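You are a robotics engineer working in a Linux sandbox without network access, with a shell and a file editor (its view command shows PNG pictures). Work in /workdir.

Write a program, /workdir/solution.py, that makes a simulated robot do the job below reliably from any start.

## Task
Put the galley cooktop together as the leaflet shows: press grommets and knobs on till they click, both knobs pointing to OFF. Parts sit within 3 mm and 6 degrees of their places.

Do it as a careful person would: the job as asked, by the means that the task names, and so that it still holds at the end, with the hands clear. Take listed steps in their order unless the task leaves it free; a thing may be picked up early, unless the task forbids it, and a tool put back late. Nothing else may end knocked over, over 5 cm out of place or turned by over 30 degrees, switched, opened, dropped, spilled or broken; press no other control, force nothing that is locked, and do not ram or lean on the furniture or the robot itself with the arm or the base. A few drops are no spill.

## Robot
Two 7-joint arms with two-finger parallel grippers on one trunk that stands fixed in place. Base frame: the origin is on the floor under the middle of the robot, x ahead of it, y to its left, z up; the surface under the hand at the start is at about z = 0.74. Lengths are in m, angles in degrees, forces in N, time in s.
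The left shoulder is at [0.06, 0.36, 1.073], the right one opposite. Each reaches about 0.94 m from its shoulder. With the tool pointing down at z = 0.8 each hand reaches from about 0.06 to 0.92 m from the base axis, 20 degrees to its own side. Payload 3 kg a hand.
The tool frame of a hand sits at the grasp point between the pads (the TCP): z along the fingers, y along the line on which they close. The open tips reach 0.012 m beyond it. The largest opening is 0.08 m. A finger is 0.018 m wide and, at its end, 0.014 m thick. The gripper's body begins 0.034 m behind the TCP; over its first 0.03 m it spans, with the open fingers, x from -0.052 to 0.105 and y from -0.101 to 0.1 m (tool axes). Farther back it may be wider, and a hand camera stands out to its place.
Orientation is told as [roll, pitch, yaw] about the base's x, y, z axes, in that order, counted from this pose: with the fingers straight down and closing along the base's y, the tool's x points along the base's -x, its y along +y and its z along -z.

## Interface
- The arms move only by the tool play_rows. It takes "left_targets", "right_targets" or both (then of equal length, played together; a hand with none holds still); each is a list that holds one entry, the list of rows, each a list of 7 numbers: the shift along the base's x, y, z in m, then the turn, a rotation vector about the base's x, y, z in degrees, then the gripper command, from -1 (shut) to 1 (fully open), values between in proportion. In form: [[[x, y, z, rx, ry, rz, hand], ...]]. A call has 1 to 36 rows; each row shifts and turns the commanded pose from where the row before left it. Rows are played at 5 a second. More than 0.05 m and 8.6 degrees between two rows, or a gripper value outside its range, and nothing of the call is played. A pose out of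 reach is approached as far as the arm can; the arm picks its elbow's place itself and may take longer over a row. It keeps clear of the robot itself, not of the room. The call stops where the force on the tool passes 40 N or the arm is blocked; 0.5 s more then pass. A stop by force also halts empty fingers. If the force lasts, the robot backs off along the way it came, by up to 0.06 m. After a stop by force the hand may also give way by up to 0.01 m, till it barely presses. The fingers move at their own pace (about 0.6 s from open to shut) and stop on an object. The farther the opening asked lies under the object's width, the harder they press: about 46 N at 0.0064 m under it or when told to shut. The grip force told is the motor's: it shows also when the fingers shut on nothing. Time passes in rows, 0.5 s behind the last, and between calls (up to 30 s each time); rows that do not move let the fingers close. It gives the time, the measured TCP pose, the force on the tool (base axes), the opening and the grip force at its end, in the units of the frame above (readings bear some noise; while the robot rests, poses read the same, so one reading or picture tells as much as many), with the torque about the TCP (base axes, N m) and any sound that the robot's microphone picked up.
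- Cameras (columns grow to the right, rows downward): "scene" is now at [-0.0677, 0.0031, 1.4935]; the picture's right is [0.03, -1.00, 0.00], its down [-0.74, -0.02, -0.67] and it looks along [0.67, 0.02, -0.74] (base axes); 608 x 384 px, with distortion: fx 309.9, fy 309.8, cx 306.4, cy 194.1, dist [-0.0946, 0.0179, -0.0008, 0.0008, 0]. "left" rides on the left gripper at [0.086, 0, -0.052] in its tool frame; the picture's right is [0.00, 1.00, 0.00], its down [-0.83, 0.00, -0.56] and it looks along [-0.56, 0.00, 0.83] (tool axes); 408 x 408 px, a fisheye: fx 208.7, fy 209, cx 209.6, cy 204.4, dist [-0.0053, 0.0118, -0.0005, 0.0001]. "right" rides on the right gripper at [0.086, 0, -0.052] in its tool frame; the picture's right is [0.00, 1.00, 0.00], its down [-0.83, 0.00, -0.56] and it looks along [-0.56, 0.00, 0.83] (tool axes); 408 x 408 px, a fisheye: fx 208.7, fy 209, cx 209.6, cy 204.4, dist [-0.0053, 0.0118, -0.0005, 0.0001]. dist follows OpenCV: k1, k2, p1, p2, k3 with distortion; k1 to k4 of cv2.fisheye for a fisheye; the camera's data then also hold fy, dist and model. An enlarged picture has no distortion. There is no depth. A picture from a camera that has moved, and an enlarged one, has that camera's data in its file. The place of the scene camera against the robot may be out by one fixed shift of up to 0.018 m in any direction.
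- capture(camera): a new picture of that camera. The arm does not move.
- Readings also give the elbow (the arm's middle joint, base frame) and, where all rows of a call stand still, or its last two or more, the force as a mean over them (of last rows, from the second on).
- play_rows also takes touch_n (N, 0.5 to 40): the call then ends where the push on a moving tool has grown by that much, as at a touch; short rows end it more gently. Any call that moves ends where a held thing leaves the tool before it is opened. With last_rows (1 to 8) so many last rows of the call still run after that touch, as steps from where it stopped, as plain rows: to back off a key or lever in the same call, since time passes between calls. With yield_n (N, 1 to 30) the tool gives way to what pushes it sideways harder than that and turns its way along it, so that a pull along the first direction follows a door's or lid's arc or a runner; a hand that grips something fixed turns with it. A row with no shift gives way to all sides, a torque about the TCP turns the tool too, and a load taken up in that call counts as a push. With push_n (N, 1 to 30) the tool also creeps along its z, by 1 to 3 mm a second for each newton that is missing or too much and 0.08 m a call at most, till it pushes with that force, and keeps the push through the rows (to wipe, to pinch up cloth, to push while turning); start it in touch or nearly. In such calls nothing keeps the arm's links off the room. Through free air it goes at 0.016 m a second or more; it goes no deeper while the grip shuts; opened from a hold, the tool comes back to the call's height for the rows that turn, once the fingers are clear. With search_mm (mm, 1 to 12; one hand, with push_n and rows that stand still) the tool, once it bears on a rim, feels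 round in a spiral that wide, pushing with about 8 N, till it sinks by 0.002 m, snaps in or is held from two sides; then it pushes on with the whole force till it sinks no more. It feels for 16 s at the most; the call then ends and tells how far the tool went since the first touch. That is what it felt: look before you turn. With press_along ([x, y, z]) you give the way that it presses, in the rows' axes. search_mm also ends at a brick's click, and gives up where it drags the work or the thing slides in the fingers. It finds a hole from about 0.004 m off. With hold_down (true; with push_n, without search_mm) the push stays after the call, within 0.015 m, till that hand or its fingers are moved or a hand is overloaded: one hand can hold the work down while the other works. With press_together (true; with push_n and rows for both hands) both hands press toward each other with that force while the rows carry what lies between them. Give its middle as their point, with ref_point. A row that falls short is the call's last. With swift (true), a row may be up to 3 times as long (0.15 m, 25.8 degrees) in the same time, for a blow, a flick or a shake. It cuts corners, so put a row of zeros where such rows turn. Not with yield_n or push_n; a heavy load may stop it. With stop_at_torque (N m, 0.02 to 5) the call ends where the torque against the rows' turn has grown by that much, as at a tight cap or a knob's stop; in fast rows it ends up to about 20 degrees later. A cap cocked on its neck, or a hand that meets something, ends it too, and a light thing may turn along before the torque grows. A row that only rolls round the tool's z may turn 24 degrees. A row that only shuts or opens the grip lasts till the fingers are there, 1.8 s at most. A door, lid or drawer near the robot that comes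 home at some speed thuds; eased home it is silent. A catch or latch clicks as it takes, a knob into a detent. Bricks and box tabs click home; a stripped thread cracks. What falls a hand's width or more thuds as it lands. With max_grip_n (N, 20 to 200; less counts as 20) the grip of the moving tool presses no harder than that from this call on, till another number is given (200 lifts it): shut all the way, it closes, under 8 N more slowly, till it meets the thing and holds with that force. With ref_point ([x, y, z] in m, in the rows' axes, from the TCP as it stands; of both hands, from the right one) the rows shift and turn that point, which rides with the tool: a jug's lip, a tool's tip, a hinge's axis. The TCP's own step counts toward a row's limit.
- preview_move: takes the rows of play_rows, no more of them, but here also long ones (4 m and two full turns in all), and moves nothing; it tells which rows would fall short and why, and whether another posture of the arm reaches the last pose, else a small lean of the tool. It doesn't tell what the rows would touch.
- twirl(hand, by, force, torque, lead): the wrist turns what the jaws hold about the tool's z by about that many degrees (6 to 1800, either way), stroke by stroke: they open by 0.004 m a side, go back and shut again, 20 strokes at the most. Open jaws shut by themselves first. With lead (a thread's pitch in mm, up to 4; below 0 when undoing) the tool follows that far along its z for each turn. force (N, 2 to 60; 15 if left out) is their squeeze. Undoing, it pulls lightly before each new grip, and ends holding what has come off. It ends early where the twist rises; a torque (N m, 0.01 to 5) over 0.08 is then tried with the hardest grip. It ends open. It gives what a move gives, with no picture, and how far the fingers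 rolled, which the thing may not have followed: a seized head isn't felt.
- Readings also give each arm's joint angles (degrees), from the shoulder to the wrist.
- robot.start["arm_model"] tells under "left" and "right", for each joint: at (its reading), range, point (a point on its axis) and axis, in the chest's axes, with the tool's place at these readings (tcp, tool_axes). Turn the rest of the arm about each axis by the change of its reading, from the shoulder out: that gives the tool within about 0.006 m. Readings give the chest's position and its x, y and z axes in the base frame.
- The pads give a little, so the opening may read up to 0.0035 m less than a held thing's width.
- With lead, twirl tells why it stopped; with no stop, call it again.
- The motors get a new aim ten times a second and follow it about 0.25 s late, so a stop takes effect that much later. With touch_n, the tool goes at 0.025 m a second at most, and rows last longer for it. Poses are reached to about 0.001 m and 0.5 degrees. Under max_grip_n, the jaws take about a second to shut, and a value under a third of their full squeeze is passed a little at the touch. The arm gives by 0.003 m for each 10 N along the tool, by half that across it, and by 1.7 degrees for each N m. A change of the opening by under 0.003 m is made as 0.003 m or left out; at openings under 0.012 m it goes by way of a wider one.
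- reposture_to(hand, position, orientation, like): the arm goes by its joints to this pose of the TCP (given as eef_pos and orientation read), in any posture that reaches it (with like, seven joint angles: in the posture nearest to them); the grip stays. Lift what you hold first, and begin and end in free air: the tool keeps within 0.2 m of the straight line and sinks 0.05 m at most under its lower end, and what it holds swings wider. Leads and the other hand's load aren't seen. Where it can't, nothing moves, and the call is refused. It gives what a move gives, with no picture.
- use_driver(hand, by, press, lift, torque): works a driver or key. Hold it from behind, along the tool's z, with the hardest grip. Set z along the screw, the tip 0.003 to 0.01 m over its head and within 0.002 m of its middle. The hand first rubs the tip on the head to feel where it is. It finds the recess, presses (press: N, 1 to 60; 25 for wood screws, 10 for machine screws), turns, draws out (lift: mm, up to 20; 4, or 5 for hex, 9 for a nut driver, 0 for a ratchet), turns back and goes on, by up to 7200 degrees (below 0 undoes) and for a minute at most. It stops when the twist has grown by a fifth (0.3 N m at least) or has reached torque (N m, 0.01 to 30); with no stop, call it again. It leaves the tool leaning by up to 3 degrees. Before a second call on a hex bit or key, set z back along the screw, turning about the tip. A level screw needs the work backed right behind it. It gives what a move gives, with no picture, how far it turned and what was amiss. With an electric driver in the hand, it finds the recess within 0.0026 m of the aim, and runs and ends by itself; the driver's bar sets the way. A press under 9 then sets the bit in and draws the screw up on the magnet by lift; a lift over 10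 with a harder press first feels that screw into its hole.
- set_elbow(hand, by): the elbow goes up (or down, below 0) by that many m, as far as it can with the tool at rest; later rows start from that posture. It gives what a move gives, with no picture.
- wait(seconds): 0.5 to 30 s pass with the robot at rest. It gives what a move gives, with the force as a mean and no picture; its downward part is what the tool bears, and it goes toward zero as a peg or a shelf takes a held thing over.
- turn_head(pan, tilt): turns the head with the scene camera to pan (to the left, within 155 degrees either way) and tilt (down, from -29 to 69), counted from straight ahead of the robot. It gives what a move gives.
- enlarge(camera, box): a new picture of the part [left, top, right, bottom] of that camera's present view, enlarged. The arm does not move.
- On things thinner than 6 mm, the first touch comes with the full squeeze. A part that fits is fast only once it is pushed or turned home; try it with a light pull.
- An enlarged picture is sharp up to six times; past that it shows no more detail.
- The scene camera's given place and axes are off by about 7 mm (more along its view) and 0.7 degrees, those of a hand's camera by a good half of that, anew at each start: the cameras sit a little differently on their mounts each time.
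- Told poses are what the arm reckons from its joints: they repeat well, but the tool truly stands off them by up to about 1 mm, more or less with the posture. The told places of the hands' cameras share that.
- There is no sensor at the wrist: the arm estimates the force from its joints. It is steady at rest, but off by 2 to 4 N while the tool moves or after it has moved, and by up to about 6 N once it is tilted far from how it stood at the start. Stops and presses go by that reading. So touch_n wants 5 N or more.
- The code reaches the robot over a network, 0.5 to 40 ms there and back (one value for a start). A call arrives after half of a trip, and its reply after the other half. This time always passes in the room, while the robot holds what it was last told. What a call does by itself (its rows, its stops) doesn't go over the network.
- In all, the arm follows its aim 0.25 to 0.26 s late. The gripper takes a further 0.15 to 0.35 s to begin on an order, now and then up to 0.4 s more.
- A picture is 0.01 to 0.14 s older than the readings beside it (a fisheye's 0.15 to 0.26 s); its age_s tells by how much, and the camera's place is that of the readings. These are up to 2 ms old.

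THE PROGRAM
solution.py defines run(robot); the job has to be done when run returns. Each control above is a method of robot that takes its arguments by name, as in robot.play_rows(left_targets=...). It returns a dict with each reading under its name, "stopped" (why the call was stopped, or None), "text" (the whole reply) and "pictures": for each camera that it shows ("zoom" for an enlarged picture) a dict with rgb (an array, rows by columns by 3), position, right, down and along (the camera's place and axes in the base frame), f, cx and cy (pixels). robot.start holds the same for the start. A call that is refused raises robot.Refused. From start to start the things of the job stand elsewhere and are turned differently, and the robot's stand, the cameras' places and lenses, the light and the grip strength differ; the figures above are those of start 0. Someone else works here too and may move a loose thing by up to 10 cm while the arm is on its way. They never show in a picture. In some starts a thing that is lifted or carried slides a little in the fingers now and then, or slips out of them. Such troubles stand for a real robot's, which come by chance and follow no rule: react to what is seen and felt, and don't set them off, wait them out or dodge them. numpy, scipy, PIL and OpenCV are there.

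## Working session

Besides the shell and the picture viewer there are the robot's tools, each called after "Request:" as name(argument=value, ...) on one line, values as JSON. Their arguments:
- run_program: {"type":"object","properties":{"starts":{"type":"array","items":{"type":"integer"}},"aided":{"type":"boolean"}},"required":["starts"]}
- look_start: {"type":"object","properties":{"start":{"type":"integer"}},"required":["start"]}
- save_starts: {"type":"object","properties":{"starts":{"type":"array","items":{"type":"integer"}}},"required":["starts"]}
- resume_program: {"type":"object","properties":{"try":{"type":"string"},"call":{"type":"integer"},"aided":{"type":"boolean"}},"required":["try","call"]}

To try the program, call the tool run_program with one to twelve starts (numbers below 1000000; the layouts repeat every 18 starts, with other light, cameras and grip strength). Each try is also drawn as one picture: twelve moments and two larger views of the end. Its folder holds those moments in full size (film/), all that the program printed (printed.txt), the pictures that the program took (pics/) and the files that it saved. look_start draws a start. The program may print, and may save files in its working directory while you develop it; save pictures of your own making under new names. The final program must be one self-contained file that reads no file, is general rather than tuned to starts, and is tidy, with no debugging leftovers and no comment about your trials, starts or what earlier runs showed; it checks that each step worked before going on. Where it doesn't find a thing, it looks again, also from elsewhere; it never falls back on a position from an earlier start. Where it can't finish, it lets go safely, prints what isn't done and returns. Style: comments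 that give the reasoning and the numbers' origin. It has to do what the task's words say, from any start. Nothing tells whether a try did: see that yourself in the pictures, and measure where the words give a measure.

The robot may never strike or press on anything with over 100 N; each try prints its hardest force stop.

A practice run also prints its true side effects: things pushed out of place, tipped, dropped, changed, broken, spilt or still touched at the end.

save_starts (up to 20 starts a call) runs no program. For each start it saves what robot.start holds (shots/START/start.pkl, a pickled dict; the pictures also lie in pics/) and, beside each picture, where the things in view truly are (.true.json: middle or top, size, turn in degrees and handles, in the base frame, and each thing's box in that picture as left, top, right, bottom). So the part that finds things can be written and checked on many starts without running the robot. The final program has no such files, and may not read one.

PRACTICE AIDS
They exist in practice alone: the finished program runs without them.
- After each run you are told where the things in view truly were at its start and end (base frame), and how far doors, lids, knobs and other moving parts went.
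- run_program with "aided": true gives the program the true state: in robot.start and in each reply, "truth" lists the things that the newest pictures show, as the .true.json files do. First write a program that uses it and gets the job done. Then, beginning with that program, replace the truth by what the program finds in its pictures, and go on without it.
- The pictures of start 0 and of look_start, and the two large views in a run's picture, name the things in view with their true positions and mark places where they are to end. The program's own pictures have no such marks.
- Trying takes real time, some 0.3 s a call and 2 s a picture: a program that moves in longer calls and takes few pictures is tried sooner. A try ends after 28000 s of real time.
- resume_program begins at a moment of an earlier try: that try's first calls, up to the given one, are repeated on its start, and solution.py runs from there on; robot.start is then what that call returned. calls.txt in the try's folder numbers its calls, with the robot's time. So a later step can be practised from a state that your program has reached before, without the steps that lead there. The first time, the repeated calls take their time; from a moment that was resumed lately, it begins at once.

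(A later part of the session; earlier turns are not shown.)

```bash
cd /workdir; cat src/h_job.py; cat dev/tail.py build.py
```

```text
# ---------------------------------------------------------------------------
# Looking round
# ---------------------------------------------------------------------------

PLATE_HEIGHT = 0.74 - TABLE * MM


def block(x0, x1, y0, y1):
    """The corners of a block of the cooktop's frame, from the table up to the parts' tops."""
    return grid((x0, x1), (y0, y1), (TABLE * MM, 0.01))


class Head:
    """The scene camera. The cooktop is its yardstick, so its own faulty place doesn't matter."""

    def __init__(self, robot, bench):
        self.robot, self.bench = robot, bench
        self.lens = None
        self.cooktop_seen = None            # the cooktop's pose in this camera's frame

    def view(self, points, screens=()):
        """An enlarged picture that holds these points."""
        told = camera_pose(self.lens)
        camera = told if self.cooktop_seen is None else self.bench.cooktop @ inverse(self.cooktop_seen)
        box = box_around(self.lens, carry(inverse(camera), points))
        picture = self.robot.enlarge(camera="scene", box=box)["pictures"]["zoom"]
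        return View(picture, inverse(told) @ camera, screens)

    def find_cooktop(self):
        # First straight at the worktop between the shoulders, then round about.
        for pan, tilt in ((4, 53), (4, 42), (24, 50), (-16, 50)):
            self.robot.turn_head(pan=pan, tilt=tilt)
            self.lens = self.robot.capture(camera="scene")["pictures"]["scene"]
            raw = View(self.lens)
            T = pose(raw.point_at(raw.centre, PLATE_HEIGHT))
            T = search_widely(KIT, T, self.view(carry(T, block(-0.25, 0.45, -0.45, 0.45))), 0.25, 15)
            view = self.view(carry(T, block(-0.15, 0.15, -0.2, 0.2)))
            T = search_widely(KIT, T, view, 0.016, 2.5)
            T = fit_from_afar(KIT, T, view, 0.03, [20, 20, 20, 1, 1, 1], [4, 3, 3, 2, 2, 1.5, 1, 1])
            found, total = borne_out(KIT, T, [view])
            if found > 0.55 * total:
                self.cooktop_seen = inverse(view.camera) @ T
                middle = view.point_at(view.project(T[:3, 3]), PLATE_HEIGHT)
                self.bench.cooktop = pose(middle, (0, 0, np.arctan2(T[1, 0], T[0, 0])))
                return
        raise Trouble("the cooktop isn't to be seen")

    def find_leaflet(self):
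        """It matters only as something to keep off."""
        cooktop = self.bench.cooktop
        view = self.view(carry(cooktop, grid((0.15, 0.55), (-0.33, 0.33), (TABLE * MM, 0.21))), [(KIT, cooktop)])
        T = search_widely(LEAFLET, cooktop @ pose((0.25, 0, TABLE * MM)), view, 0.12, 15)
        T = fit(LEAFLET, T, [view], [5, 5, 0.1, 0.01, 0.01, 2], [4, 3, 2])
        found, total = borne_out(LEAFLET, T, [view])
        self.bench.leaflet = T if found > 0.45 * total else None

    def find_parts(self):
        """Look for the loose parts anew, in six overlapping pictures of the board and round it."""
        bench = self.bench
        bench.parts = [part for part in bench.parts if part.seat is not None]
        terrain, screens = Terrain(bench, []), [(KIT, bench.cooktop), *bench.screens()]
        views = [self.view(carry(bench.cooktop, block(*xs, *ys)), screens)
                 for ys in ((-0.56, -0.14), (0.14, 0.56), (-0.21, 0.21)) for xs in ((-0.22, 0.06), (-0.02, 0.28))]
        # A black part that mirrors a lamp looks grey, so the second round takes fainter patches.
        for least_likeness in (0.5, 0.25):
            for view in views:
                spot_parts(view, bench, terrain, least_likeness)
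            if not bench.missing(least_score=SURE / 2):
                break


def calibrate(arm, cooktop):
    """Find how the hand's camera truly sits, and with that the cooktop's true pose.

    The pads, whose place in the tool is known, give the camera's place; the level plate its lean.
    """
    pads, pad_view = pad_edges(arm.width), arm.view(arm.tool[:3, 3], arm.width / 2 + 0.02)
    pad_view.screens = []
    told, plate_view = pad_view.told, arm.wide_view()
    seen = fit_from_afar(pads, arm.tool, pad_view, 0.01, [2, 2, 2, 0.3, 0.3, 0.3], [1, 1, 0.7])
    camera = plate_view.camera = arm.tool @ inverse(seen) @ told
    cooktop = fit(COOKTOP, search_widely(COOKTOP, cooktop, plate_view, 0.04, 2.5), [plate_view],
                  [5, 5, 1, 0.01, 0.01, 1.5], [3, 3, 2, 2])

    def poses(x):
        return camera @ pose(x[:3], x[3:6]), nudged(cooktop, x[6:9], (0, 0, x[9]))

    def seen_as(x):
        camera, cooktop = poses(x)
        return inverse(camera) @ arm.tool, inverse(camera) @ cooktop

    camera, cooktop = poses(settle([(pads, pad_view), (COOKTOP, plate_view)], seen_as,
                                   [0.003] * 3 + [0.6 * DEG] * 3 + [0.005, 0.005, 0.001, 1.5 * DEG],
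                                   np.array([1.5, 1.5, 1.5, 1, 1, 1, 0.7, 0.7]) * MM))
    pad_view.camera = plate_view.camera = camera
    for shape, T, view, least in ((pads, arm.tool, pad_view, 0.72), (COOKTOP, cooktop, plate_view, 0.45)):
        found, total = borne_out(shape, T, [view])
        if found <= least * total:
            raise Trouble(f"the {arm.side} camera doesn't show the pads and the cooktop clearly")
    arm.mount = inverse(told) @ camera
    return cooktop


def look_at(arm, part, bench):
    """Correct a part's pose from close by. False if it isn't where it was thought to be."""
    kind = part.kind
    view = arm.view(part.middle, kind.shape.radius + 0.012, [(KIT, bench.cooktop), *bench.screens(part)])
    floor = carry(part.T, kind.shape.skin)[:, 2].min()
    score, _, T = recognise(kind, view, view.project(part.middle), floor, 0.012, guess=part.T)
    if score < 0:
        return False
    part.T = squared_up(kind, grounded(kind, T, view, Terrain(bench, [])))
    return True


def look_at_load(arm, view):
    """Correct the pose of the part in the hand. False if the hand doesn't hold it."""
    kind = arm.load.kind
    # Rubber is squeezed to the opening; that reads 0.8 mm under it, as the pads give.
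    squeezed = np.diag([1, min((arm.width + 0.0008) / kind.width, 1) if kind.soft else 1, 1, 1])
    # Between the pads it can only slide, swing about the line on which they close, and spin.
    axes, best = arm.tool[:3, :3], (-np.inf, -np.inf, None)
    shifts = grid(span(0.007, 0.0007), [0], span(0.007, 0.0007)) @ axes.T
    for swings in ([0], (-10, 10, -20, 20, -35, 35, -55, 55, -80, 80)):
        for swing in swings:
            T = arm.tool @ pose((0, 0, 0.005), (0, swing * DEG, 0)) @ pose((0, 0, -0.005)) @ arm.hold
            T = sweep(kind.shape, arm.tool @ squeezed @ inverse(arm.tool) @ T, view, shifts, 0.0006)[1]
            T = fit(kind.shape, T, [view], [3, 1, 3, 2, 10, 4], [2.5, 2, 1.5, 1, 1, 0.7, 0.5], axes)
            best = max(best, (*judge(kind, T, view), T), key=lambda result: result[1])
        if best[0] > 0.7:
            break
    if best[0] < 0:
        return False
    hold = inverse(squeezed) @ inverse(arm.tool) @ best[2]
    arm.hold = pose(hold[:3, 3], Rotation.from_matrix(hold[:3, :3]).as_rotvec())
    return True


def drift_at(point, views, bench):
    """How the cooktop and what is on it stand off their known poses, as seen from this posture.

    The told pose of the tool errs by a millimetre, differently from place to place.
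    """
    things = [(COOKTOP, bench.cooktop), *((part.kind.shape, part.T) for part in bench.parts if part.seat is not None)]

    def drift(x):
        return pose(point + x[:3], (0, 0, x[3])) @ pose(-point)

    cameras = [inverse(view.camera) for view in views]
    return drift(settle([(shape, view) for shape, _ in things for view in views],
                        lambda x: [camera @ drift(x) @ T for _, T in things for camera in cameras],
                        [0.0012, 0.0012, 0.0005, 0.2 * DEG], np.array([2, 1.5, 1, 0.7]) * MM))


def offset(kind, T, wanted):
    """How far a part stands off a pose: distance (m) and angle, but for turns that don't show."""
    distance = np.linalg.norm(carry(T, kind.shape.middle) - carry(wanted, kind.shape.middle))
    if kind.round:
        return distance, angle_between(T[:3, 2], wanted[:3, 2])
    return distance, min(np.linalg.norm(turn_between(T, wanted @ turn)) for turn in kind.turns)


def is_seated(kind, T, wanted):
    """A part in its seat can't be off by more than its play; the 4 mm allow for the camera's error."""
    distance, angle = offset(kind, T, wanted)
    return distance < 0.004 and angle < 5 * DEG


# ---------------------------------------------------------------------------
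# The job
# ---------------------------------------------------------------------------

class Job:
    def __init__(self, robot):
        self.bench = Bench()
        self.head = Head(robot, self.bench)
        self.arms = [Arm(robot, "left"), Arm(robot, "right")]

    # -- getting about

    def terrain(self, without=None):
        if self.bench.cooktop is None:
            return None
        return Terrain(self.bench, [part for part in self.bench.parts if part is not without])

    def park(self, but=None):
        """Only one arm is ever over the work, so the two can't meet."""
        for arm in self.arms:
            if arm is not but and not arm.is_parked():
                arm.play(route(arm, arm.parking, self.terrain(arm.load)))

    def travel(self, arm, goal):
        self.park(but=arm)
        stopped = arm.play([*route(arm, goal, self.terrain(arm.load)), goal])
        if not stopped and not arm.is_at(goal):
            stopped = arm.go(goal)
        if stopped:
            raise Trouble(f"the {arm.side} arm was stopped: {stopped}")
        if not arm.is_at(goal):
            arm.shunned.append(goal)
            raise Trouble(f"the {arm.side} arm didn't reach its goal")

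    def draw_back(self, arm, opening):
        """Open the fingers and take them up and away."""
        arm.open_to(opening)
        arm.load = None
        arm.go(nudged(arm.tool, approach(arm.tool) * STANDOFF))

    # -- finding

    def prepare(self):
        self.park()
        self.head.find_cooktop()
        self.head.find_leaflet()
        self.head.find_parts()
        # The hands look from opposite sides, so their errors in the cooktop's turn largely cancel.
        left, right = map(self.measure_cooktop, self.arms)
        between = nudged(left, (right - left)[:3, 3] / 2, turn_between(left, right) / 2)
        self.bench.shift(between @ inverse(self.bench.cooktop))
        self.search_by_hand()

    def measure_cooktop(self, arm):
        """Calibrate the arm's camera as it looks across both burners; failing that, from the front."""
        arm.opening = 0.06
        for x, y, z, yaw in ((0, 0.08, 0.07, -90), (-0.03, 0.05, 0.09, -45), (-0.03, 0.08, 0.09, 0)):
            try:
                place = pose((x, arm.sign * y, z), (0, 0, arm.sign * yaw * DEG))
                self.travel(arm, self.bench.cooktop @ place @ TOOL_DOWN)
                return calibrate(arm, self.bench.cooktop)
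            except Trouble as trouble:
                print(f"Trying from elsewhere: {trouble}.")
        raise Trouble(f"the {arm.side} camera can't be calibrated")

    def survey(self):
        self.park()
        self.head.find_leaflet()
        self.head.find_parts()
        self.search_by_hand()

    def search_by_hand(self):
        """Look from above for what the head didn't see: first where the cooktop and shoulders hide things."""
        bench = self.bench
        for x, y in ((0.18, -0.12), (0.18, 0.12), (-0.1, -0.42), (0.14, -0.42), (0.02, -0.27), (-0.15, -0.1),
                     (-0.15, 0.1), (0.02, -0.56), (0.02, 0), (-0.08, 0.3), (0.14, 0.3), (-0.08, 0.5), (0.14, 0.5)):
            if not bench.missing():
                return
            choice = vantage(self.arms, carry(bench.cooktop, (x, y, TABLE * MM)), 0.3, self.terrain())
            if choice is None:
                continue
            arm, tool = choice
            try:
                self.travel(arm, tool)
            except Trouble as trouble:
                print(f"Leaving out a look: {trouble}.")
                continue
            seated = [(part.kind.shape, part.T) for part in bench.parts if part.seat is not None]
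            view = arm.wide_view([(KIT, bench.cooktop), *seated])
            for least_likeness in (0.5, 0.25):
                spot_parts(view, bench, Terrain(bench, []), least_likeness)

    # -- taking a part

    def plan(self, part, arms):
        """The best plan for the part whose poses the robot says it can reach, or None."""
        for _ in range(6):
            plan = plan_for(part, arms, self.bench, self.terrain(part))
            if plan is None:
                return None
            arm, way = plan.arm, [plan.arm.tool]
            self.park(but=arm)
            for tool in (plan.grasp, plan.target @ plan.handle):
                way += list(arm.swing(way[-1], tool, 9)[1:])
                if not arm.would_reach(way[1:]):
                    arm.shunned.append(tool)
                    break
            else:
                return plan
        return None

    def take(self, part, plan):
        """Go to the part, look, adjust, and grip it. Returns the plan as it then stands."""
        kind = part.kind
        for _ in range(4):
            arm, waited = plan.arm, plan.grasp
            arm.opening = kind.width + 2 * BERTH
            self.travel(arm, nudged(waited, approach(waited) * STANDOFF))
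            if not look_at(arm, part, self.bench):
                arm.shunned.append(waited)
                raise Trouble(f"the {kind.name} isn't where it was seen")
            plan = self.plan(part, [arm]) or self.plan(part, self.arms)
            if plan is None:
                raise Trouble(f"there is no way to take the {kind.name}")
            if plan.arm is arm and np.linalg.norm(plan.grasp[:3, 3] - waited[:3, 3]) < 0.012 \
                    and np.linalg.norm(turn_between(plan.grasp, waited)) < 18 * DEG:
                break
        else:
            raise Trouble(f"the {kind.name} looks different each time")

        arm.go(nudged(plan.grasp, approach(plan.grasp) * 0.02))
        if arm.feel(plan.grasp) > 0.003:
            arm.shunned.append(plan.grasp)
            self.draw_back(arm, arm.opening)
            raise Trouble(f"the fingers met something on their way to the {kind.name}")
        # Rubber is squeezed by 2 mm (5 N), so that it stays round enough to go into its hole.
        arm.open_to(kind.width - 0.002 if kind.soft else 0)
        if abs(arm.width - kind.width) > 0.004 or arm.grip < 1.5:
            self.draw_back(arm, max(arm.width, kind.width) + 2 * BERTH)
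            raise Trouble(f"the grip on the {kind.name} isn't right")
        # The pads have drawn it to the middle.
        aside = carry(inverse(arm.tool), plan.grasp[:3, 3])[1]
        arm.load, arm.hold = part, pose((0, -aside, 0)) @ inverse(arm.tool) @ part.T
        return plan

    # -- setting it down

    def aim(self, arm, goal, target):
        """Hover over the target and measure both the part in the hand and its place.

        Returns the goal, the target and the tool's pose that brings the part there.
        """
        part, kind, bench = arm.load, arm.load.kind, self.bench
        for _ in range(4):
            height = HOVER + (0 if goal.seat is None else kind.entry)
            self.travel(arm, raised(target, height) @ inverse(arm.hold))
            middle = carry(raised(target, height / 2), kind.shape.middle)
            close = arm.view(middle, kind.shape.radius + height / 2 + 0.004, bench.screens(part))
            if not look_at_load(arm, close):
                raise Trouble(f"the {kind.name} isn't to be seen in the hand")
            goal, target = place_for_load(arm, goal, bench, self.terrain(part))
            change = arm.tool @ arm.hold @ inverse(raised(target, height))
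            if np.linalg.norm(carry(change, middle) - middle) < 0.005 \
                    and np.linalg.norm(turn_between(change, np.eye(4))) < 5 * DEG:
                break
        else:
            raise Trouble(f"the {kind.name} keeps shifting in the hand")
        drift = np.eye(4)
        if goal.seat is not None:
            close.screens.append((kind.shape, arm.tool @ arm.hold))
            drift = drift_at(target[:3, 3], [close, arm.wide_view(close.screens[1:])], bench)
        return goal, target, drift @ target @ inverse(arm.hold)

    def lower(self, arm, tool, entry):
        """Lower the load into its place. False if it stays on the rim."""
        arm.go(raised(tool, entry + 0.003))
        arm.feel(raised(tool, -0.002))
        if entry and arm.tool[2, 3] - tool[2, 3] > entry / 2:
            arm.stay(3, push_n=10, search_mm=4, press_along=[0, 0, -1])
        return arm.tool[2, 3] - tool[2, 3] < max(entry / 2, 0.003)

    def put(self, arm, goal, target):
        """Bring the part in the hand to its goal, let go, and look how it stands."""
        part, kind, snaps = arm.load, arm.load.kind, arm.snaps
        for _ in range(3):
            goal, target, tool = self.aim(arm, goal, target)
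            if self.lower(arm, tool, 0 if goal.seat is None else kind.entry):
                break
            arm.go(raised(arm.tool, HOVER))
        else:
            arm.shunned.append(tool)
            raise Trouble(f"the {kind.name} doesn't go into its place")
        wanted = part.T = tool @ arm.hold
        self.draw_back(arm, kind.width + 2 * BERTH)
        if not look_at(arm, part, self.bench):
            raise Trouble(f"the {kind.name} isn't where it was set down")
        if goal.seat is not None:
            if not is_seated(kind, part.T, wanted):
                raise Trouble(f"the {kind.name} doesn't sit right")
            part.T, part.seat = target, goal.seat
            part.fast = not kind.clicks or arm.snaps > snaps

    def press(self, part):
        """Press a seated part home with the shut fingertips, till it clicks."""
        kind = part.kind
        # A leaning hand presses with the lower edge of its fingertips, 9 mm off their middle.
        tips = [pitched(lean) @ TOOL_DOWN @ pose((0.008 * np.sign(lean), 0, -TIPS))
                for lean in (0, -12, 12, -24, 24)]
        tools = products(part.T @ pose((0, 0, kind.height)) @ turns_about_z(24), tips)
        choice = cheapest(self.arms, tools, self.terrain(part), 0, 20 * angle_between(tools[:, :3, 2], -UP))
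        if choice is None:
            raise Trouble(f"the {kind.name} can't be reached to press it")
        arm, tool = choice
        snaps, arm.opening = arm.snaps, 0
        self.travel(arm, raised(tool, 0.016))
        arm.feel(raised(tool, -0.003))
        touched = arm.tool
        if abs(touched[2, 3] - tool[2, 3]) < 0.004 and arm.snaps == snaps:
            arm.stay(10, push_n=30, press_along=[0, 0, -1])
            if arm.snaps == snaps:
                # The arm gives 3 mm for each 10 N, so 6 mm more bring it from 30 N to its limit.
                arm.play(arm.line(arm.tool, raised(arm.tool, -0.006), 0.001))
        arm.go(raised(touched, STANDOFF))
        part.fast = arm.snaps > snaps
        if not part.fast:
            part.seat = None
            raise Trouble(f"the {kind.name} didn't click")

    def let_go(self):
        """Leave no part in a hand: rest it on a free spot, or else on what is under it."""
        for arm in self.arms:
            if arm.load is not None and arm.grip > 1.5 and arm.width > arm.load.kind.width - 0.004:
                try:
                    self.put(arm, *place_for_load(arm, None, self.bench, self.terrain(arm.load)))
                except Trouble as trouble:
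                    print(f"Setting it down where it is: {trouble}.")
                    if arm.load is not None:
                        arm.feel(raised(arm.tool, -0.15))
            if arm.load is not None:
                self.draw_back(arm, max(arm.width, arm.load.kind.width) + 2 * BERTH)

    # -- the leaflet's steps

    def undone(self, kinds):
        """The names of these kinds' parts that aren't fast in their places, one for each."""
        return [kind.name for kind in kinds
                for _ in range(len(kind.seats) - sum(part.fast for part in self.bench.parts if part.kind is kind))]

    def advance(self, kinds):
        """Do the next thing that these kinds need."""
        parts = [part for part in self.bench.parts if part.kind in kinds and not part.fast]
        for part in parts:
            if part.seat is not None:
                return self.press(part)
        # Parts that must be turned the most suit the fewest seats, so they choose first.
        for part in sorted(parts, key=lambda part: part.T[2, 2]):
            plan = self.plan(part, self.arms)
            if plan is not None:
                plan = self.take(part, plan)
                return self.put(plan.arm, plan.goal, plan.target)
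        raise Trouble("no part that is needed next can be taken" if parts else "a part is missing")

    def assemble(self):
        for kinds in STEPS:
            troubles = 0
            for arm in self.arms:
                arm.shunned.clear()
            # Up to three moves and a press for each part, and as many again to make good mishaps.
            for _ in range(8 * len(self.undone(kinds))):
                if not self.undone(kinds):
                    break
                try:
                    self.advance(kinds)
                except Trouble as trouble:
                    troubles += 1
                    if troubles > 6:
                        raise
                    print(f"Looking round again: {trouble}.")
                    self.let_go()
                    self.survey()
            if self.undone(kinds):
                raise Trouble("the parts don't get into their places")

    def work(self):
        try:
            self.prepare()
            self.assemble()
        except Trouble as trouble:
            print(f"Giving up: {trouble}.")
            self.let_go()
        self.park()
        undone = self.undone(KINDS)
        print(f"Not fitted: {', '.join(undone)}." if undone else "The cooktop is put together.")


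def run(robot):
    Job(robot).work()


# ===== development harness =====
import pickle, time, traceback, sys
MODE = @MODE@
class Recorder:
    def __init__(s, robot):
        s.robot, s.start, s.Refused, s.n, s.clock = robot, robot.start, robot.Refused, 0, 0
        s.f = open('rec.pkl', 'wb'); s.dump('start', {}, robot.start)
    def dump(s, name, kw, r):
        r = dict(r)
        if r.get('pictures'):
            r['pictures'] = {k: dict(p, rgb=cv2.imencode('.png', np.asarray(p['rgb']))[1]) for k, p in r['pictures'].items()}
        pickle.dump((name, kw, r), s.f); s.f.flush()
    def __getattr__(s, name):
        def call(**kw):
            r = getattr(s.robot, name)(**kw); s.n += 1; s.clock = r.get('clock', s.clock); s.dump(name, kw, r)
            if (r.get('stopped') and 'as much as was asked' not in r['stopped']) or r.get('heard') or 'fall short' in r['text']:
                log('   !', name, {k: v for k, v in kw.items() if 'targets' not in k}, str(r.get('stopped')).split(': ',1)[-1].split('; the comm')[0][:110], r.get('heard', ''), r['text'][:250] if name == 'preview_move' else '')
            return r
        return call
LOG = None; ROBOT = None; CPU0 = time.process_time()
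def log(*a):
    print(f'[{ROBOT.n} {ROBOT.clock:.0f}s cpu{time.process_time()-CPU0:.0f}]', *a, file=LOG, flush=True)
def vec(T):
    return f'{(T[:3,3]*1000).round(1).tolist()} {(Rotation.from_matrix(T[:3,:3]).as_rotvec()/DEG).round(1).tolist()}'
def tvec(T):
    return f'{(T[:3,3]*1000).round(1).tolist()} rpy{Rotation.from_matrix((T@TOOL_DOWN)[:3,:3]).as_euler("xyz",degrees=True).round(0).tolist()}'
def pstr(p):
    return f'{p.kind.name} mid{(p.middle*1000).round(1).tolist()} tilt{angle_between(p.T[:3,2],UP)/DEG:.0f} merit{p.merit*1000:.0f}'
def wrap(owner, name, before=None, after=None):
    f = owner[name] if isinstance(owner, dict) else getattr(owner, name)
    def w(*a, **k):
        c = before(*a, **k) if before else None
        r = f(*a, **k)
        if after: after(r, c, *a, **k)
        return r
    owner.__setitem__(name, w) if isinstance(owner, dict) else setattr(owner, name, w)
G = globals(); LAST = {}
def keep(r, c, kind, T, view):
    if r[1] > LAST.get('m', -9): LAST.update(m=r[1], s=r[0])
wrap(G, 'judge', after=keep)
wrap(Head, 'find_cooktop', after=lambda r, c, h: log('cooktop', vec(h.bench.cooktop)))
wrap(Head, 'find_leaflet', after=lambda r, c, h: log('leaflet', None if h.bench.leaflet is None else vec(h.bench.leaflet)))
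wrap(Head, 'find_parts', after=lambda r, c, h: log('parts', *['\n      ' + pstr(p) for p in h.bench.parts if p.seat is None], '\n   missing', [k.name for k in h.bench.missing()]))
wrap(Job, 'search_by_hand', before=lambda j: j.bench.missing(), after=lambda r, c, j: c and log('by hand', *['\n      ' + pstr(p) for p in j.bench.parts if p.seat is None], '\n   missing', [k.name for k in j.bench.missing()]))
wrap(G, 'calibrate', after=lambda r, c, arm, T: log('calibrated', arm.side, 'mount', vec(arm.mount), 'cooktop', vec(r)))
wrap(G, 'look_at', before=lambda arm, p, b: (LAST.clear(), p.middle)[1], after=lambda r, c, arm, p, b: log('  look', r, f'score {LAST.get("s",0):.2f}', pstr(p), 'moved', ((p.middle - c) * 1000).round(1).tolist()))
wrap(G, 'look_at_load', before=lambda arm, v: (LAST.clear(), arm.hold)[1], after=lambda r, c, arm, v: log('  load', r, f'score {LAST.get("s",0):.2f}', 'w', arm.width, 'shift', ((carry(arm.hold, arm.load.kind.shape.middle) - carry(c, arm.load.kind.shape.middle)) * 1000).round(1).tolist(), 'turn', (turn_between(c, arm.hold) / DEG).round(1).tolist()))
wrap(G, 'drift_at', after=lambda r, c, p, v, b: log('  drift', ((carry(r, p) - p) * 1000).round(1).tolist(), round(np.arctan2(r[1, 0], r[0, 0]) / DEG, 2)))
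wrap(Job, 'plan', after=lambda r, c, j, p, arms: log(' plan', pstr(p), None if r is None else f'{r.arm.side} cost {r.cost:.1f} seat {r.goal.seat} grasp {tvec(r.grasp)} place {tvec(r.target @ r.handle)}'))
wrap(Job, 'take', after=lambda r, c, j, p, plan: log('  gripped', r.arm.width, r.arm.grip, 'off', ((r.arm.tool - r.grasp)[:3, 3] * 1000).round(1).tolist()))
wrap(Job, 'lower', after=lambda r, c, j, arm, tool, entry: log('  lowered', r, 'off', ((arm.tool - tool)[:3, 3] * 1000).round(1).tolist()))
wrap(G, 'offset', after=lambda r, c, *a: log(f'  offset {r[0]*1000:.1f} mm {r[1]/DEG:.1f} deg'))
wrap(Job, 'press', before=lambda j, p: log(' press', pstr(p)))
def state(j):
    b = j.bench
    return dict(cooktop=b.cooktop, leaflet=b.leaflet, parts=[dict(p.__dict__, kind=KINDS.index(p.kind)) for p in b.parts], seen=j.head.cooktop_seen,
                lens=dict(j.head.lens, rgb=np.zeros(j.head.lens['rgb'].shape[:2] + (0,))),
                arms=[dict({k: v for k, v in a.__dict__.items() if k != 'robot'}, lens=dict(a.lens, rgb=np.zeros((408, 408, 0)))) for a in j.arms])
def restore(robot, S):
    j = Job.__new__(Job); j.bench = b = Bench(); j.head = Head(robot, b); j.head.lens, j.head.cooktop_seen = S['lens'], S['seen']
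    b.cooktop, b.leaflet = S['cooktop'], S['leaflet']; j.arms = []
    for d in S['parts']:
        p = Part(None, None); p.__dict__.update(d, kind=KINDS[d['kind']]); b.parts.append(p)
    for d in S['arms']:
        a = Arm.__new__(Arm); a.__dict__.update(d, robot=robot); j.arms.append(a)
    return j
STATES = {}
def checkpoint(j, *a):
    STATES[ROBOT.n] = pickle.dumps(state(j)); log('== advance')
    if isinstance(ROBOT, Recorder): pickle.dump(STATES, open('states.pkl', 'wb'))
wrap(Job, 'advance', before=checkpoint)
_print = print
def print(*a, **k):
    _print(*a, **k)
    if 'file' not in k: log('PRINT', *a)
def run(robot, recorded=True):
    global LOG, ROBOT
    ROBOT = robot = Recorder(robot) if recorded else robot
    LOG = open('log.txt', 'w') if recorded else sys.stdout
    try:
        if 'state' in MODE:
            job = restore(robot, pickle.loads(MODE['state'])); job.prepare = lambda: None; ROBOT.n = MODE['call']
        else:
            job = Job(robot)
        if 'gather' in MODE:
            G['spot_parts'] = lambda *a: []
            if MODE['gather'] == 0: Job.search_by_hand = lambda j: None
        if 'steps' in MODE: del STEPS[MODE['steps']:]
        if MODE.get('steps') == 0: wrap(Job, 'assemble', before=checkpoint)
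        job.work()
    except Exception:
        print(traceback.format_exc()[-1500:])
    log('end')
"""build.py final | dev [steps=N] [resume=RUN:CALL]"""
import glob, sys, pickle
def source(): return ''.join(open(f).read() for f in sorted(glob.glob('/workdir/src/*.py')))
if __name__ == '__main__':
    s = source()
    if sys.argv[1] == 'dev':
        mode = {}
        for a in sys.argv[2:]:
            k, v = a.split('=')
            if k == 'resume':
                run, call = v.split(':'); mode['call'] = int(call)
                mode['state'] = pickle.load(open(f'/workdir/runs/{run}/states.pkl', 'rb'))[int(call)]
            else: mode[k] = int(v)
        s += open('/workdir/dev/tail.py').read().replace('@MODE@', repr(mode))
    compile(s, 'solution.py', 'exec'); open('/workdir/solution.py', 'w').write(s); print(len(s.split('\n')), 'lines')
```

```bash
cd /workdir; ls runs runs/014* | head -60; cd dev; for f in common.py cases.py harvest.py plan.py L show.py survey.py track.py rows.py sub.py; do echo "## $f"; cat $f; done
```

```text
runs:
002_start1
003_start3
004_start3
005_start3
006_start3
007_start1
007_start11
007_start12
007_start17
007_start5
007_start9
008_start3
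009_start21
009_start22
009_start24
010_start0
010_start1
011_start20
011_start21
011_start22
011_start23
011_start24
011_start25
011_start26
011_start27
012_start28
012_start29
012_start30
012_start31
012_start32
012_start33
012_start34
012_start35
013_start20
014_start36
014_start37
014_start39
014_start41
014_start44
014_start45
014_start48
014_start53

runs/014_start36:
calls.txt
film
film.png
log.txt
pics
printed.txt
rec.pkl
solution.py
states.pkl

runs/014_start37:
calls.txt
film
film.png
log.txt
## common.py
import pickle,sys,glob,time
sys.path.insert(0,'/workdir/dev')
from mos import mos
def load(*names):
    g={}
    exec(compile(''.join(open(f).read() for f in sorted(glob.glob('/workdir/src/*.py')) if not names or f.split('/')[-1][0] in names),'src','exec'),g)
    return g
def draw(g,view,items,scale=2,crop=None):
    import cv2,numpy as np
    im=cv2.resize(view.rgb.astype('u1')[...,::-1],None,fx=scale,fy=scale,interpolation=cv2.INTER_CUBIC)
    for shape,T in items:
        _,px,_,_=g['outline'](shape,view,g['inverse'](view.camera)@T)
        for p in px: cv2.circle(im,tuple(int(round(v*16)) for v in (p+0.5)*scale-0.5),12,(0,255,0),-1,cv2.LINE_AA,4)
    return im
import numpy as np, cv2, os
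def records(run):
    out=[]
    with open(f'/workdir/runs/{run}/rec.pkl','rb') as f:
        while True:
            try: n,kw,r=pickle.load(f)
            except EOFError: break
            for p in (r.get('pictures') or {}).values(): p['rgb']=cv2.imdecode(p['rgb'],1)
            out.append((n,kw,r))
    return out
class Replay:
    """Hands out the recorded replies from call `at` on."""
    class Refused(Exception): pass
    def __init__(s,recs,at=0): s.recs,s.n,s.start,s.clock=recs,at,recs[0][2],0
    def __getattr__(s,name):
        def call(**kw):
            s.n+=1; n,k,r=s.recs[s.n]; assert n==name,(s.n,n,name); return r
        return call
def true_things(recs):
    seen={}
    for _,_,r in recs:
        for t in r.get('truth') or []:
            if not any(k[0]==t['name'] and np.linalg.norm(np.subtract(k[1],t['centre']))<.004 for k in seen): seen[(t['name'],tuple(t['centre']))]=t
    N={'rubber grommet':'grommet','knob bezel':'bezel','cooktop knob':'knob'}
    return [dict(t,name=N.get(t['name'],t['name'])) for t in seen.values()]
SURVEYS=sorted((os.path.basename(d) for d in glob.glob('/workdir/runs/01[012]_start*')),key=lambda r:int(r.split('start')[1]))
## cases.py
from common import *
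g=load(); globals().update(g)
np.set_printoptions(suppress=True,precision=1,linewidth=200)
def all_cases(pat='*'): return [c for f in sorted(glob.glob(f'/workdir/dev/cases/{pat}.pkl')) for c in pickle.load(open(f,'rb'))]
def kind_of(c): return KINDS[c['parts'][c['index']][0]]
class FakeArm:
    def __init__(s,c,bench):
        s.c,s.tool,s.width,s.mount,s.hold,s.side=c,c['tool'],c['width'],c['mount'],c['hold'],c['side']; s.load=bench.parts[c['index']] if c['what']!='look' else None; s.k=0
    def view(s,point=None,radius=None,screens=()):
        p=s.c['pics'][s.k]; s.k+=1; s.last=View(dict(p,rgb=cv2.imdecode(p['rgb'],1)),s.mount,[(hand_screen(s.width),s.tool),*screens]); return s.last
def setup(c):
    b=Bench(); b.cooktop,b.leaflet=c['cooktop'],c['leaflet']
    for k,T,seat in c['parts']: p=Part(KINDS[k],T); p.seat=seat; b.parts.append(p)
    return FakeArm(c,b),b.parts[c['index']],b
def truth_of(c,T):
    k=kind_of(c); m=carry(T,k.shape.middle); ts=[t for t in c['truth'] if t['name']==k.name]
    return min(ts,key=lambda t:np.linalg.norm(m-t['centre'])) if ts else None
def errors(c,T):
    k=kind_of(c); t=truth_of(c,T)
    if t is None: return None
    e=(carry(T,k.shape.middle)-t['centre'])*1000; tilt=angle_between(T[:3,2],UP)/DEG-t['tilt']
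    yaw=np.arctan2(T[1,0],T[0,0])/DEG-90-t['yaw']; per=360/k.symmetry; yaw=0 if k.round else (yaw+per/2)%per-per/2
    return c['tool'][:3,:3].T@e,tilt,yaw
def rerun(c):
    arm,part,b=setup(c)
    if c['what']=='look': ok=look_at(arm,part,b); T=part.T
    else: ok=look_at_load(arm,arm.view(None,None,b.screens(part))); T=arm.tool@arm.hold
    return ok,T,arm.last
if __name__=='__main__':
    C=all_cases()
    for run in dict.fromkeys(c['run'] for c in C):
        for side in ('left','right'):
            out=f'{run} {side[0]}'
            for what in ('look','load'):
                E=[errors(c,c['result'][1] if what=='look' else c['tool']@c['result'][1]) for c in C if c['run']==run and c['side']==side and c['what']==what and c['result'][0] and abs(c['tool'][2,2])>.95]
                E=np.array([e[0] for e in E if e is not None and np.linalg.norm(e[0])<10])
                if len(E): out+=f'   {what} n={len(E)} mean {E.mean(0)} sd {E.std(0)}'
            print(out)
    for k in KINDS:
        for what in ('look','load'):
            E=[errors(c,c['result'][1] if what=='look' else c['tool']@c['result'][1]) for c in C if kind_of(c) is k and c['what']==what and c['result'][0] and abs(c['tool'][2,2])>.95]
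            E=np.array([[*e[0],e[1],e[2]] for e in E if e is not None and np.linalg.norm(e[0])<10]); print(k.name.ljust(20),what,len(E),'mean',E.mean(0),'sd',E.std(0))
## harvest.py
"""harvest.py RUN...: replays each advance() of a run with its own solution.py and stores the close looks as cases"""
from common import *
from multiprocessing import Pool
NAMES={'rubber grommet':'grommet','knob bezel':'bezel','cooktop knob':'knob'}
def one(run):
    g={}; exec(compile(open(f'/workdir/runs/{run}/solution.py').read(),'sol','exec'),g); g['log']=lambda *a:None; g['_print']=lambda *a,**k:None
    R=records(run); S=pickle.load(open(f'/workdir/runs/{run}/states.pkl','rb')); K=g['KINDS']; cases=[]; off=g['MODE'].get('call',0)
    def snap(what,job,arm,part,calls,**more):
        pics=[dict(R[c][2]['pictures']['zoom']) for c in calls]
        for p in pics: p['rgb']=cv2.imencode('.png',p['rgb'])[1]
        b=job.bench
        return dict(what=what,run=run,call=calls[0]+off,pics=pics,truth=[dict(t,name=NAMES.get(t['name'],t['name'])) for c in calls for t in R[c][2].get('truth') or []],side=arm.side,tool=arm.tool,mount=arm.mount,width=arm.width,
            cooktop=b.cooktop,leaflet=b.leaflet,parts=[(K.index(p.kind),p.T,p.seat) for p in b.parts],index=b.parts.index(part),hold=arm.hold,**more)
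    la,ll,dr=g['look_at'],g['look_at_load'],g['drift_at']; J=[None]
    def la2(arm,part,*a,**k):
        c=snap('look',J[0],arm,part,[rb.n+1]); cases.append(c); r=la(arm,part,*a,**k); c['result']=(r,part.T); return r
    def ll2(arm,view,*a,**k):
        c=snap('load',J[0],arm,arm.load,[rb.n]); cases.append(c); r=ll(arm,view,*a,**k); c['result']=(r,arm.hold); return r
    def dr2(point,views,bench,*a,**k):
        arm=[a for a in J[0].arms if a.load is not None][0]; c=snap('drift',J[0],arm,arm.load,[rb.n-1,rb.n],point=point); cases.append(c); r=dr(point,views,bench,*a,**k); c['result']=r; return r
    g.update(look_at=la2,look_at_load=ll2,drift_at=dr2)
    for call,st in S.items():
        rb=g['ROBOT']=Replay(R,call-off); J[0]=job=g['restore'](rb,pickle.loads(st))
        kinds=next(k for k in g['STEPS'] if job.undone(k))
        try: job.advance(kinds)
        except g['Trouble']: pass
        except (AssertionError,IndexError) as e: print(run,call,'diverged',e)
    pickle.dump(cases,open(f'cases/{run}.pkl','wb')); return run,len(cases)
os.makedirs('cases',exist_ok=True)
for r in Pool(2).imap(one,sys.argv[1:]): print(r)
## plan.py
from common import *
from multiprocessing import Pool
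g=load(); globals().update(g)
np.set_printoptions(suppress=True,precision=1,linewidth=200)
R0=records('010_start0')
def tvec(T): return f'{(T[:3,3]*1000).round().astype(int).tolist()} {Rotation.from_matrix((T@TOOL_DOWN)[:3,:3]).as_euler("xyz",degrees=True).round(0).astype(int).tolist()}'
def one(L):
    S=pickle.load(open(f'bench_{L}.pkl','rb')); b=Bench(); b.cooktop,b.leaflet=S['cooktop'],S['leaflet']; b.parts=[Part(KINDS[k],T) for k,T in S['parts']]
    rb=Replay(R0); arms=[Arm(rb,'left'),Arm(rb,'right')]
    for a in arms: a.tool=pose((0.36,0.72*a.sign,1.1))@TOOL_DOWN
    out=[f'layout {L} cooktop {(b.cooktop[:3,3]*1000).round()}']; t0=time.process_time(); moves=0
    for kinds in STEPS:
        for _ in range(14):
            parts=sorted([p for p in b.parts if p.kind in kinds and p.seat is None],key=lambda p:p.T[2,2])
            if not parts: break
            for p in parts:
                t=time.process_time(); pl=plan_for(p,arms,b,Terrain(b,[q for q in b.parts if q is not p])); tilt=angle_between(p.T[:3,2],UP)/DEG
                loc=(carry(inverse(b.cooktop),p.middle)*1000).round()
                if pl is None: out.append(f'   NONE {p.kind.name} at {loc} tilt {tilt:.0f} {time.process_time()-t:.1f}s'); continue
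                moves+=1
                if VERB or pl.cost>9 or pl.goal.seat is None: out.append(f'   {p.kind.name} at {loc} tilt {tilt:.0f}: {pl.arm.side} cost {pl.cost:.1f} seat {pl.goal.seat} {tvec(pl.grasp)} -> {tvec(pl.target@pl.handle)} {time.process_time()-t:.1f}s')
                p.T,p.seat=pl.target,pl.goal.seat
                for a in arms: a.tool=a.parking if a is not pl.arm else raised(pl.target@pl.handle,.03)
                break
            else:
                out.append('   STUCK')
                for p in parts: p.seat=b.open_seats(p.kind)[0]; p.T=b.cooktop@p.kind.seats[p.seat]
                break
    out[0]+=f' moves {moves} cpu {time.process_time()-t0:.0f}'
    return '\n'.join(out)
VERB='v' in sys.argv
for o in Pool(2).imap(one,[int(a) for a in sys.argv[1:] if a!='v'] or range(18)): print(o,flush=True)
## L
#!/bin/bash
# L RUN FROM TO : compact log between call numbers
grep -v '^      ' /workdir/runs/$1/log.txt | grep -v '== advance\|^   missing \[\]\| parts $\|leaflet' | sed -E 's/ cpu[0-9]+//; s/ merit-?[0-9]+//; s/\.0([],])/\1/g; s/-0([],])/0\1/g; s/, /,/g; s/  +/ /g; s/play_rows //' | awk -v a=${2:-0} -v b=${3:-9999} '{ if (match($0,/^\[[0-9]+/)) n=substr($0,2,RLENGTH-1)+0; if (n>=a && n<=b) print }' | cut -c1-${W:-190}
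## show.py
"""show.py RUN call call ... : mosaic of the pictures of these calls"""
from common import *
R=records(sys.argv[1]); ims=[]
off=int(os.environ.get('OFF',0))
for c in sys.argv[2:]:
    for k,p in R[int(c)-off][2]['pictures'].items():
        im=p['rgb'][...,::-1].copy(); cv2.putText(im,f'{c} {k}',(4,16),0,.5,(0,255,0),1); ims.append(im)
mos(ims,'m.png',min(3,len(ims)))
## survey.py
from common import *
from multiprocessing import Pool
g=load(); globals().update(g)
np.set_printoptions(suppress=True,precision=1,linewidth=200)
def one(run):
    R=records(run); tr=true_things(R); B=np.array([t for t in tr if t['name']=='cooktop body'][0]['centre'][:2]+[.797])
    rb=Replay(R,2); b=Bench(); h=Head(rb,b); h.find_cooktop(); h.find_leaflet(); b.shift(pose(B)@inverse(b.cooktop))
    seen=[]; ims=[]; sp=g['spot_parts']; ep=g['explain_patch']
    tried=[]
    def ep2(k,v,px,*a):
        p=ep(k,v,px,*a); tried.append((v,px,p))
        if p: seen.append((p,v))
        return p
    g['explain_patch']=ep2; t0=time.process_time(); h.find_parts(); dt=time.process_time()-t0; g['explain_patch']=ep
    for v in dict.fromkeys(v for v,_,_ in tried):
        im=draw(g,v,[(q.kind.shape,q.T) for q,w in seen if w is v],1); ims.append(im)
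        for w,px,p in tried:
            if w is v and p is None: cv2.circle(im,px.astype(int),5,(255,0,255),2)
    out=[f'{run} {dt:.0f}s tried {len(tried)} missing {[k.name for k in b.missing()]}']; sc=[]
    for q,v in seen:
        t=min(tr,key=lambda t:np.linalg.norm(q.middle-t['centre'])+(t['name']!=q.kind.name)*.01); e=(q.middle-t['centre'])*1000; tilt=round(angle_between(q.T[:3,2],UP)/DEG)
        ok=t['name']==q.kind.name and np.linalg.norm(e)<4 and abs(tilt-t['tilt'])<10
        if ok: sc.append((q.kind.name,q.score))
        if not ok or VERB: out.append(f"     {'KEPT' if q in b.parts else 'drop'} {q.kind.name} / {t['name']} at {((np.array(t['centre'])-B)*1000).round()} err {e} tilt {tilt}/{t['tilt']} merit {q.merit*1000:.0f} score {q.score:.2f}")
    mos(ims,f'sv_{run.split("start")[1]}.png',3)
    return '\n'.join(out),sc,pickle.dumps(dict(cooktop=b.cooktop,leaflet=b.leaflet,parts=[(KINDS.index(p.kind),p.T) for p in b.parts]))
VERB=False
runs=[r for r in SURVEYS if len(sys.argv)<2 or r.split('start')[1] in sys.argv[1:]]
S={}
for run,(o,sc,st) in zip(runs,Pool(2).imap(one,runs)):
    print(o,flush=True); open(f'bench_{int(run.split("start")[1])%18}.pkl','wb').write(st)
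    for k,s in sc: S.setdefault(k,[]).append(s)
for k,s in S.items(): print(k,len(s),np.percentile(s,[0,10,50,90,100]).round(2).tolist())
## track.py
"""when did things (truly) move?  track.py RUN name"""
from common import *
R=records(sys.argv[1]); last=None
for i,(n,kw,r) in enumerate(R):
    for t in r.get('truth') or []:
        if t['name']==sys.argv[2]:
            k=(t['centre'],t['yaw'])
            if k!=last: print(i,k)
            last=k
## rows.py
"""rows.py RUN call...: cumulative commanded positions of a call's rows"""
from common import *
R=records(sys.argv[1]); off=int(os.environ.get('OFF',0))
for c in map(int,sys.argv[2:]):
    n,kw,r=R[c-off]; side='left' if 'left_targets' in kw else 'right'; rows=np.array(kw[side+'_targets'][0])
    p0=next(R[k][2][side+'_eef_pos'] for k in range(c-off-1,-1,-1) if side+'_eef_pos' in R[k][2])
    print(c,side,len(rows),'from',p0,'to',r[side+'_eef_pos'],r[side+'_orientation'],'F',r[side+'_contact_force'],'joints',r[side+'_joint angles'],r['stopped'])
    print('  ',' '.join(f'{x:.0f},{y:.0f},{z:.0f}' for x,y,z in (p0+np.cumsum(rows[:,:3],0))*1000))
## sub.py
def sub(f,a,b):
    f='/workdir/'+f; s=open(f).read(); assert s.count(a)==1,(f,s.count(a),a); open(f,'w').write(s.replace(a,b))
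```

View /workdir/start0/pics/000_scene.png

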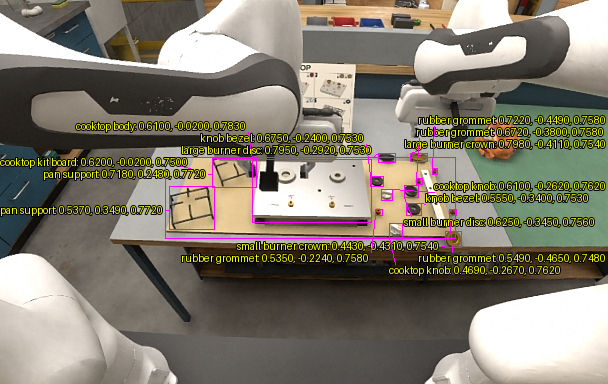

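```bash
cd /workdir/dev; for r in 36 37 39 41 44 45 48 53; do echo "#### $r"; grep -h 'PRINT\|   !' ../runs/014_start$r/log.txt | grep -v 'snap $' | sed -E 's/ cpu[0-9]+//' | cut -c1-210 | head -24; done
```

```text
#### 36
[228 317s]    ! play_rows {} the held thing left the tool  
[228 317s] PRINT Looking round again: the left arm was stopped: stopped in row 12 (left hand): the held thing left the tool; the commanded pose is now the measured one.
[276 407s] PRINT Looking round again: the pan support isn't to be seen in the hand.
[278 411s] PRINT Setting it down where it is: the pan support isn't to be seen in the hand.
[331 521s]    ! play_rows {'push_n': 10, 'search_mm': 4, 'press_along': [0, 0, -1]} it sank and bears again, or is held from two sides  
[334 524s] PRINT Looking round again: the pan support isn't where it was set down.
[384 628s]    ! play_rows {'push_n': 10, 'search_mm': 4, 'press_along': [0, 0, -1]} None pop 
[387 631s] PRINT Looking round again: the pan support isn't where it was set down.
[437 731s]    ! play_rows {'push_n': 10, 'search_mm': 4, 'press_along': [0, 0, -1]} it sank and bears again, or is held from two sides  
[440 733s] PRINT Looking round again: the pan support isn't where it was set down.
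[490 825s]    ! play_rows {'push_n': 10, 'search_mm': 4, 'press_along': [0, 0, -1]} it sank and bears again, or is held from two sides  
[493 828s] PRINT Looking round again: the pan support isn't where it was set down.
[539 916s] PRINT Giving up: the pan support isn't to be seen in the hand.
[541 922s] PRINT Setting it down where it is: the pan support isn't to be seen in the hand.
[545 932s] PRINT Not fitted: pan support, pan support, bezel, bezel, knob, knob.
#### 37
[24 60s] PRINT Looking round again: there is no way to take the grommet.
[38 118s] PRINT Leaving out a look: the left arm didn't reach its goal.
[63 217s] PRINT Looking round again: there is no way to take the grommet.
[103 375s] PRINT Looking round again: there is no way to take the grommet.
[122 452s] PRINT Looking round again: there is no way to take the grommet.
[141 525s] PRINT Looking round again: there is no way to take the grommet.
[153 564s] PRINT Looking round again: there is no way to take the grommet.
[165 603s] PRINT Giving up: there is no way to take the grommet.
[166 607s] PRINT Not fitted: grommet, grommet, grommet, grommet, large burner crown, small burner crown, large burner disc, small burner disc, pan support, pan support, bezel, bezel, knob, knob.
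#### 39
[60 115s] PRINT Looking round again: the grommet isn't where it was set down.
[121 209s]    ! play_rows {} the held thing left the tool  
[148 238s]    ! play_rows {'push_n': 10, 'search_mm': 4, 'press_along': [0, 0, -1]} the force on the tool passed its limit at 40 N (the readings are from after the stop)  
[243 346s]    ! play_rows {'push_n': 10, 'search_mm': 4, 'press_along': [0, 0, -1]} it sank and bears again, or is held from two sides  
[341 471s] PRINT The cooktop is put together.
#### 41
[53 73s] PRINT Looking round again: the grommet keeps shifting in the hand.
[101 146s]    ! play_rows {'push_n': 10, 'search_mm': 4, 'press_along': [0, 0, -1]} it sank and bears again, or is held from two sides  
[123 172s]    ! play_rows {'push_n': 10, 'search_mm': 4, 'press_along': [0, 0, -1]} it sank and bears again, or is held from two sides  
[214 315s]    ! play_rows {'push_n': 10, 'search_mm': 4, 'press_along': [0, 0, -1]} it sank and bears again, or is held from two sides  
[338 454s]    ! play_rows {'push_n': 10, 'search_mm': 4, 'press_along': [0, 0, -1]} it sank and bears again, or is held from two sides  
[367 494s] PRINT The cooktop is put together.
#### 44
[16 36s] PRINT Trying from elsewhere: the left camera doesn't show the pads and the cooktop clearly.
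[41 87s]    ! play_rows {} the force on the tool passed its limit at 40 N (the readings are from after the stop)  
[41 87s] PRINT Looking round again: the right arm was stopped: stopped in row 34 (right hand): the force on the tool passed its limit at 40 N (the readings are from after the stop); the commanded pose is now th
[68 141s]    ! play_rows {} the force on the tool passed its limit at 46 N (the readings are from after the stop)  
[68 141s] PRINT Looking round again: the left arm was stopped: stopped in row 19 (left hand): the force on the tool passed its limit at 46 N (the readings are from after the stop); the commanded pose is now the
[93 185s]    ! play_rows {} the force on the tool passed its limit at 40 N (the readings are from after the stop)  
[93 185s] PRINT Looking round again: the left arm was stopped: stopped in row 18 (left hand): the force on the tool passed its limit at 40 N (the readings are from after the stop); the commanded pose is now the
[136 249s]    ! play_rows {} the force on the tool passed its limit at 40 N (the readings are from after the stop)  
[136 249s] PRINT Looking round again: the left arm was stopped: stopped in row 18 (left hand): the force on the tool passed its limit at 40 N (the readings are from after the stop); the commanded pose is now th
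[161 296s]    ! play_rows {} the force on the tool passed its limit at 40 N (the readings are from after the stop)  
[161 296s] PRINT Looking round again: the left arm was stopped: stopped in row 18 (left hand): the force on the tool passed its limit at 40 N (the readings are from after the stop); the commanded pose is now th
[186 337s]    ! play_rows {} the force on the tool passed its limit at 40 N (the readings are from after the stop)  
[186 337s] PRINT Looking round again: the left arm was stopped: stopped in row 18 (left hand): the force on the tool passed its limit at 40 N (the readings are from after the stop); the commanded pose is now th
[211 384s]    ! play_rows {} the force on the tool passed its limit at 40 N (the readings are from after the stop)  
[211 384s] PRINT Giving up: the left arm was stopped: stopped in row 18 (left hand): the force on the tool passed its limit at 40 N (the readings are from after the stop); the commanded pose is now the measured
[219 398s] PRINT Not fitted: grommet, grommet, grommet, grommet, large burner crown, small burner crown, large burner disc, small burner disc, pan support, pan support, bezel, bezel, knob, knob.
#### 45
[89 123s] PRINT Looking round again: the right arm didn't reach its goal.
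[159 215s] PRINT Looking round again: the right arm didn't reach its goal.
[345 442s] PRINT Looking round again: there is no place for the knob as it is held.
[345 442s] PRINT Setting it down where it is: there is no place for the knob as it is held.
[415 618s] PRINT Looking round again: the knob doesn't go into its place.
[417 622s] PRINT Setting it down where it is: the knob isn't to be seen in the hand.
[442 654s]    ! play_rows {} None pop 
[449 658s] PRINT Looking round again: the knob keeps shifting in the hand.
[464 673s] PRINT Setting it down where it is: the knob doesn't go into its place.
[505 766s] PRINT Looking round again: the knob doesn't go into its place.
[542 825s]    ! play_rows {'push_n': 10, 'search_mm': 4, 'press_along': [0, 0, -1]} it sank and bears again, or is held from two sides  
[545 827s] PRINT Looking round again: the knob isn't where it was set down.
[586 879s] PRINT Looking round again: the knob doesn't sit right.
[654 1102s] PRINT Giving up: the knob doesn't go into its place.
[662 1114s] PRINT Not fitted: knob, knob.
#### 48
[50 134s]    ! play_rows {} the held thing left the tool  
[77 200s]    ! play_rows {'push_n': 10, 'search_mm': 4, 'press_along': [0, 0, -1]} it sank and bears again, or is held from two sides  
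[85 219s] PRINT Looking round again: no part that is needed next can be taken.
[103 323s] PRINT Looking round again: no part that is needed next can be taken.
[140 513s] PRINT Looking round again: no part that is needed next can be taken.
[158 616s] PRINT Looking round again: no part that is needed next can be taken.
[166 650s] PRINT Looking round again: no part that is needed next can be taken.
[173 650s] PRINT Looking round again: no part that is needed next can be taken.
[180 650s] PRINT Giving up: no part that is needed next can be taken.
[180 650s] PRINT Not fitted: grommet, large burner crown, small burner crown, large burner disc, small burner disc, pan support, pan support, bezel, bezel, knob, knob.
#### 53
[34 72s] PRINT Leaving out a look: the right arm didn't reach its goal.
[59 125s]    ! play_rows {} the arm was blocked  
[59 125s] PRINT Looking round again: the right arm was stopped: stopped in row 32 (right hand): the arm was blocked; the commanded pose is now the measured one.
[149 270s]    ! play_rows {'push_n': 10, 'search_mm': 4, 'press_along': [0, 0, -1]} the force on the tool passed its limit at 40 N (the readings are from after the stop)  
[209 337s]    ! play_rows {'push_n': 10, 'search_mm': 4, 'press_along': [0, 0, -1]} it sank and bears again, or is held from two sides  
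[222 349s]    ! play_rows {} the held thing left the tool  
[222 349s] PRINT Looking round again: the right arm was stopped: stopped in row 4 (right hand): the held thing left the tool; the commanded pose is now the measured one.
[328 477s]    ! preview_move {} None  left hand would fall short: row 8 (row 8: the arm would meet the other arm; short by 0.01 m and 1.0 degrees; no clear posture reaches the last pose from here; it does with 
[329 477s]    ! preview_move {} None  left hand would fall short: row 8 (row 8: the arm would meet the robot's body; short by 0.039 m and 1.0 degrees; no clear posture reaches the last pose from here)
[342 499s]    ! play_rows {} the held thing left the tool  
[342 499s] PRINT Looking round again: the left arm was stopped: stopped in row 16 (left hand): the held thing left the tool; the commanded pose is now the measured one.
[366 595s] PRINT Leaving out a look: the right arm didn't reach its goal.
[380 658s] PRINT Looking round again: a part is missing.
[402 751s] PRINT Leaving out a look: the right arm didn't reach its goal.
[410 789s] PRINT Looking round again: the bezel isn't where it was seen.
[432 883s] PRINT Looking round again: no part that is needed next can be taken.
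[458 987s] PRINT Looking round again: there is no way to take the bezel.
[480 1082s] PRINT Looking round again: no part that is needed next can be taken.
[531 1230s] PRINT Giving up: the bezel isn't to be seen in the hand.
[533 1232s] PRINT Setting it down where it is: the bezel isn't to be seen in the hand.
[537 1242s] PRINT Not fitted: bezel, knob, knob.
```

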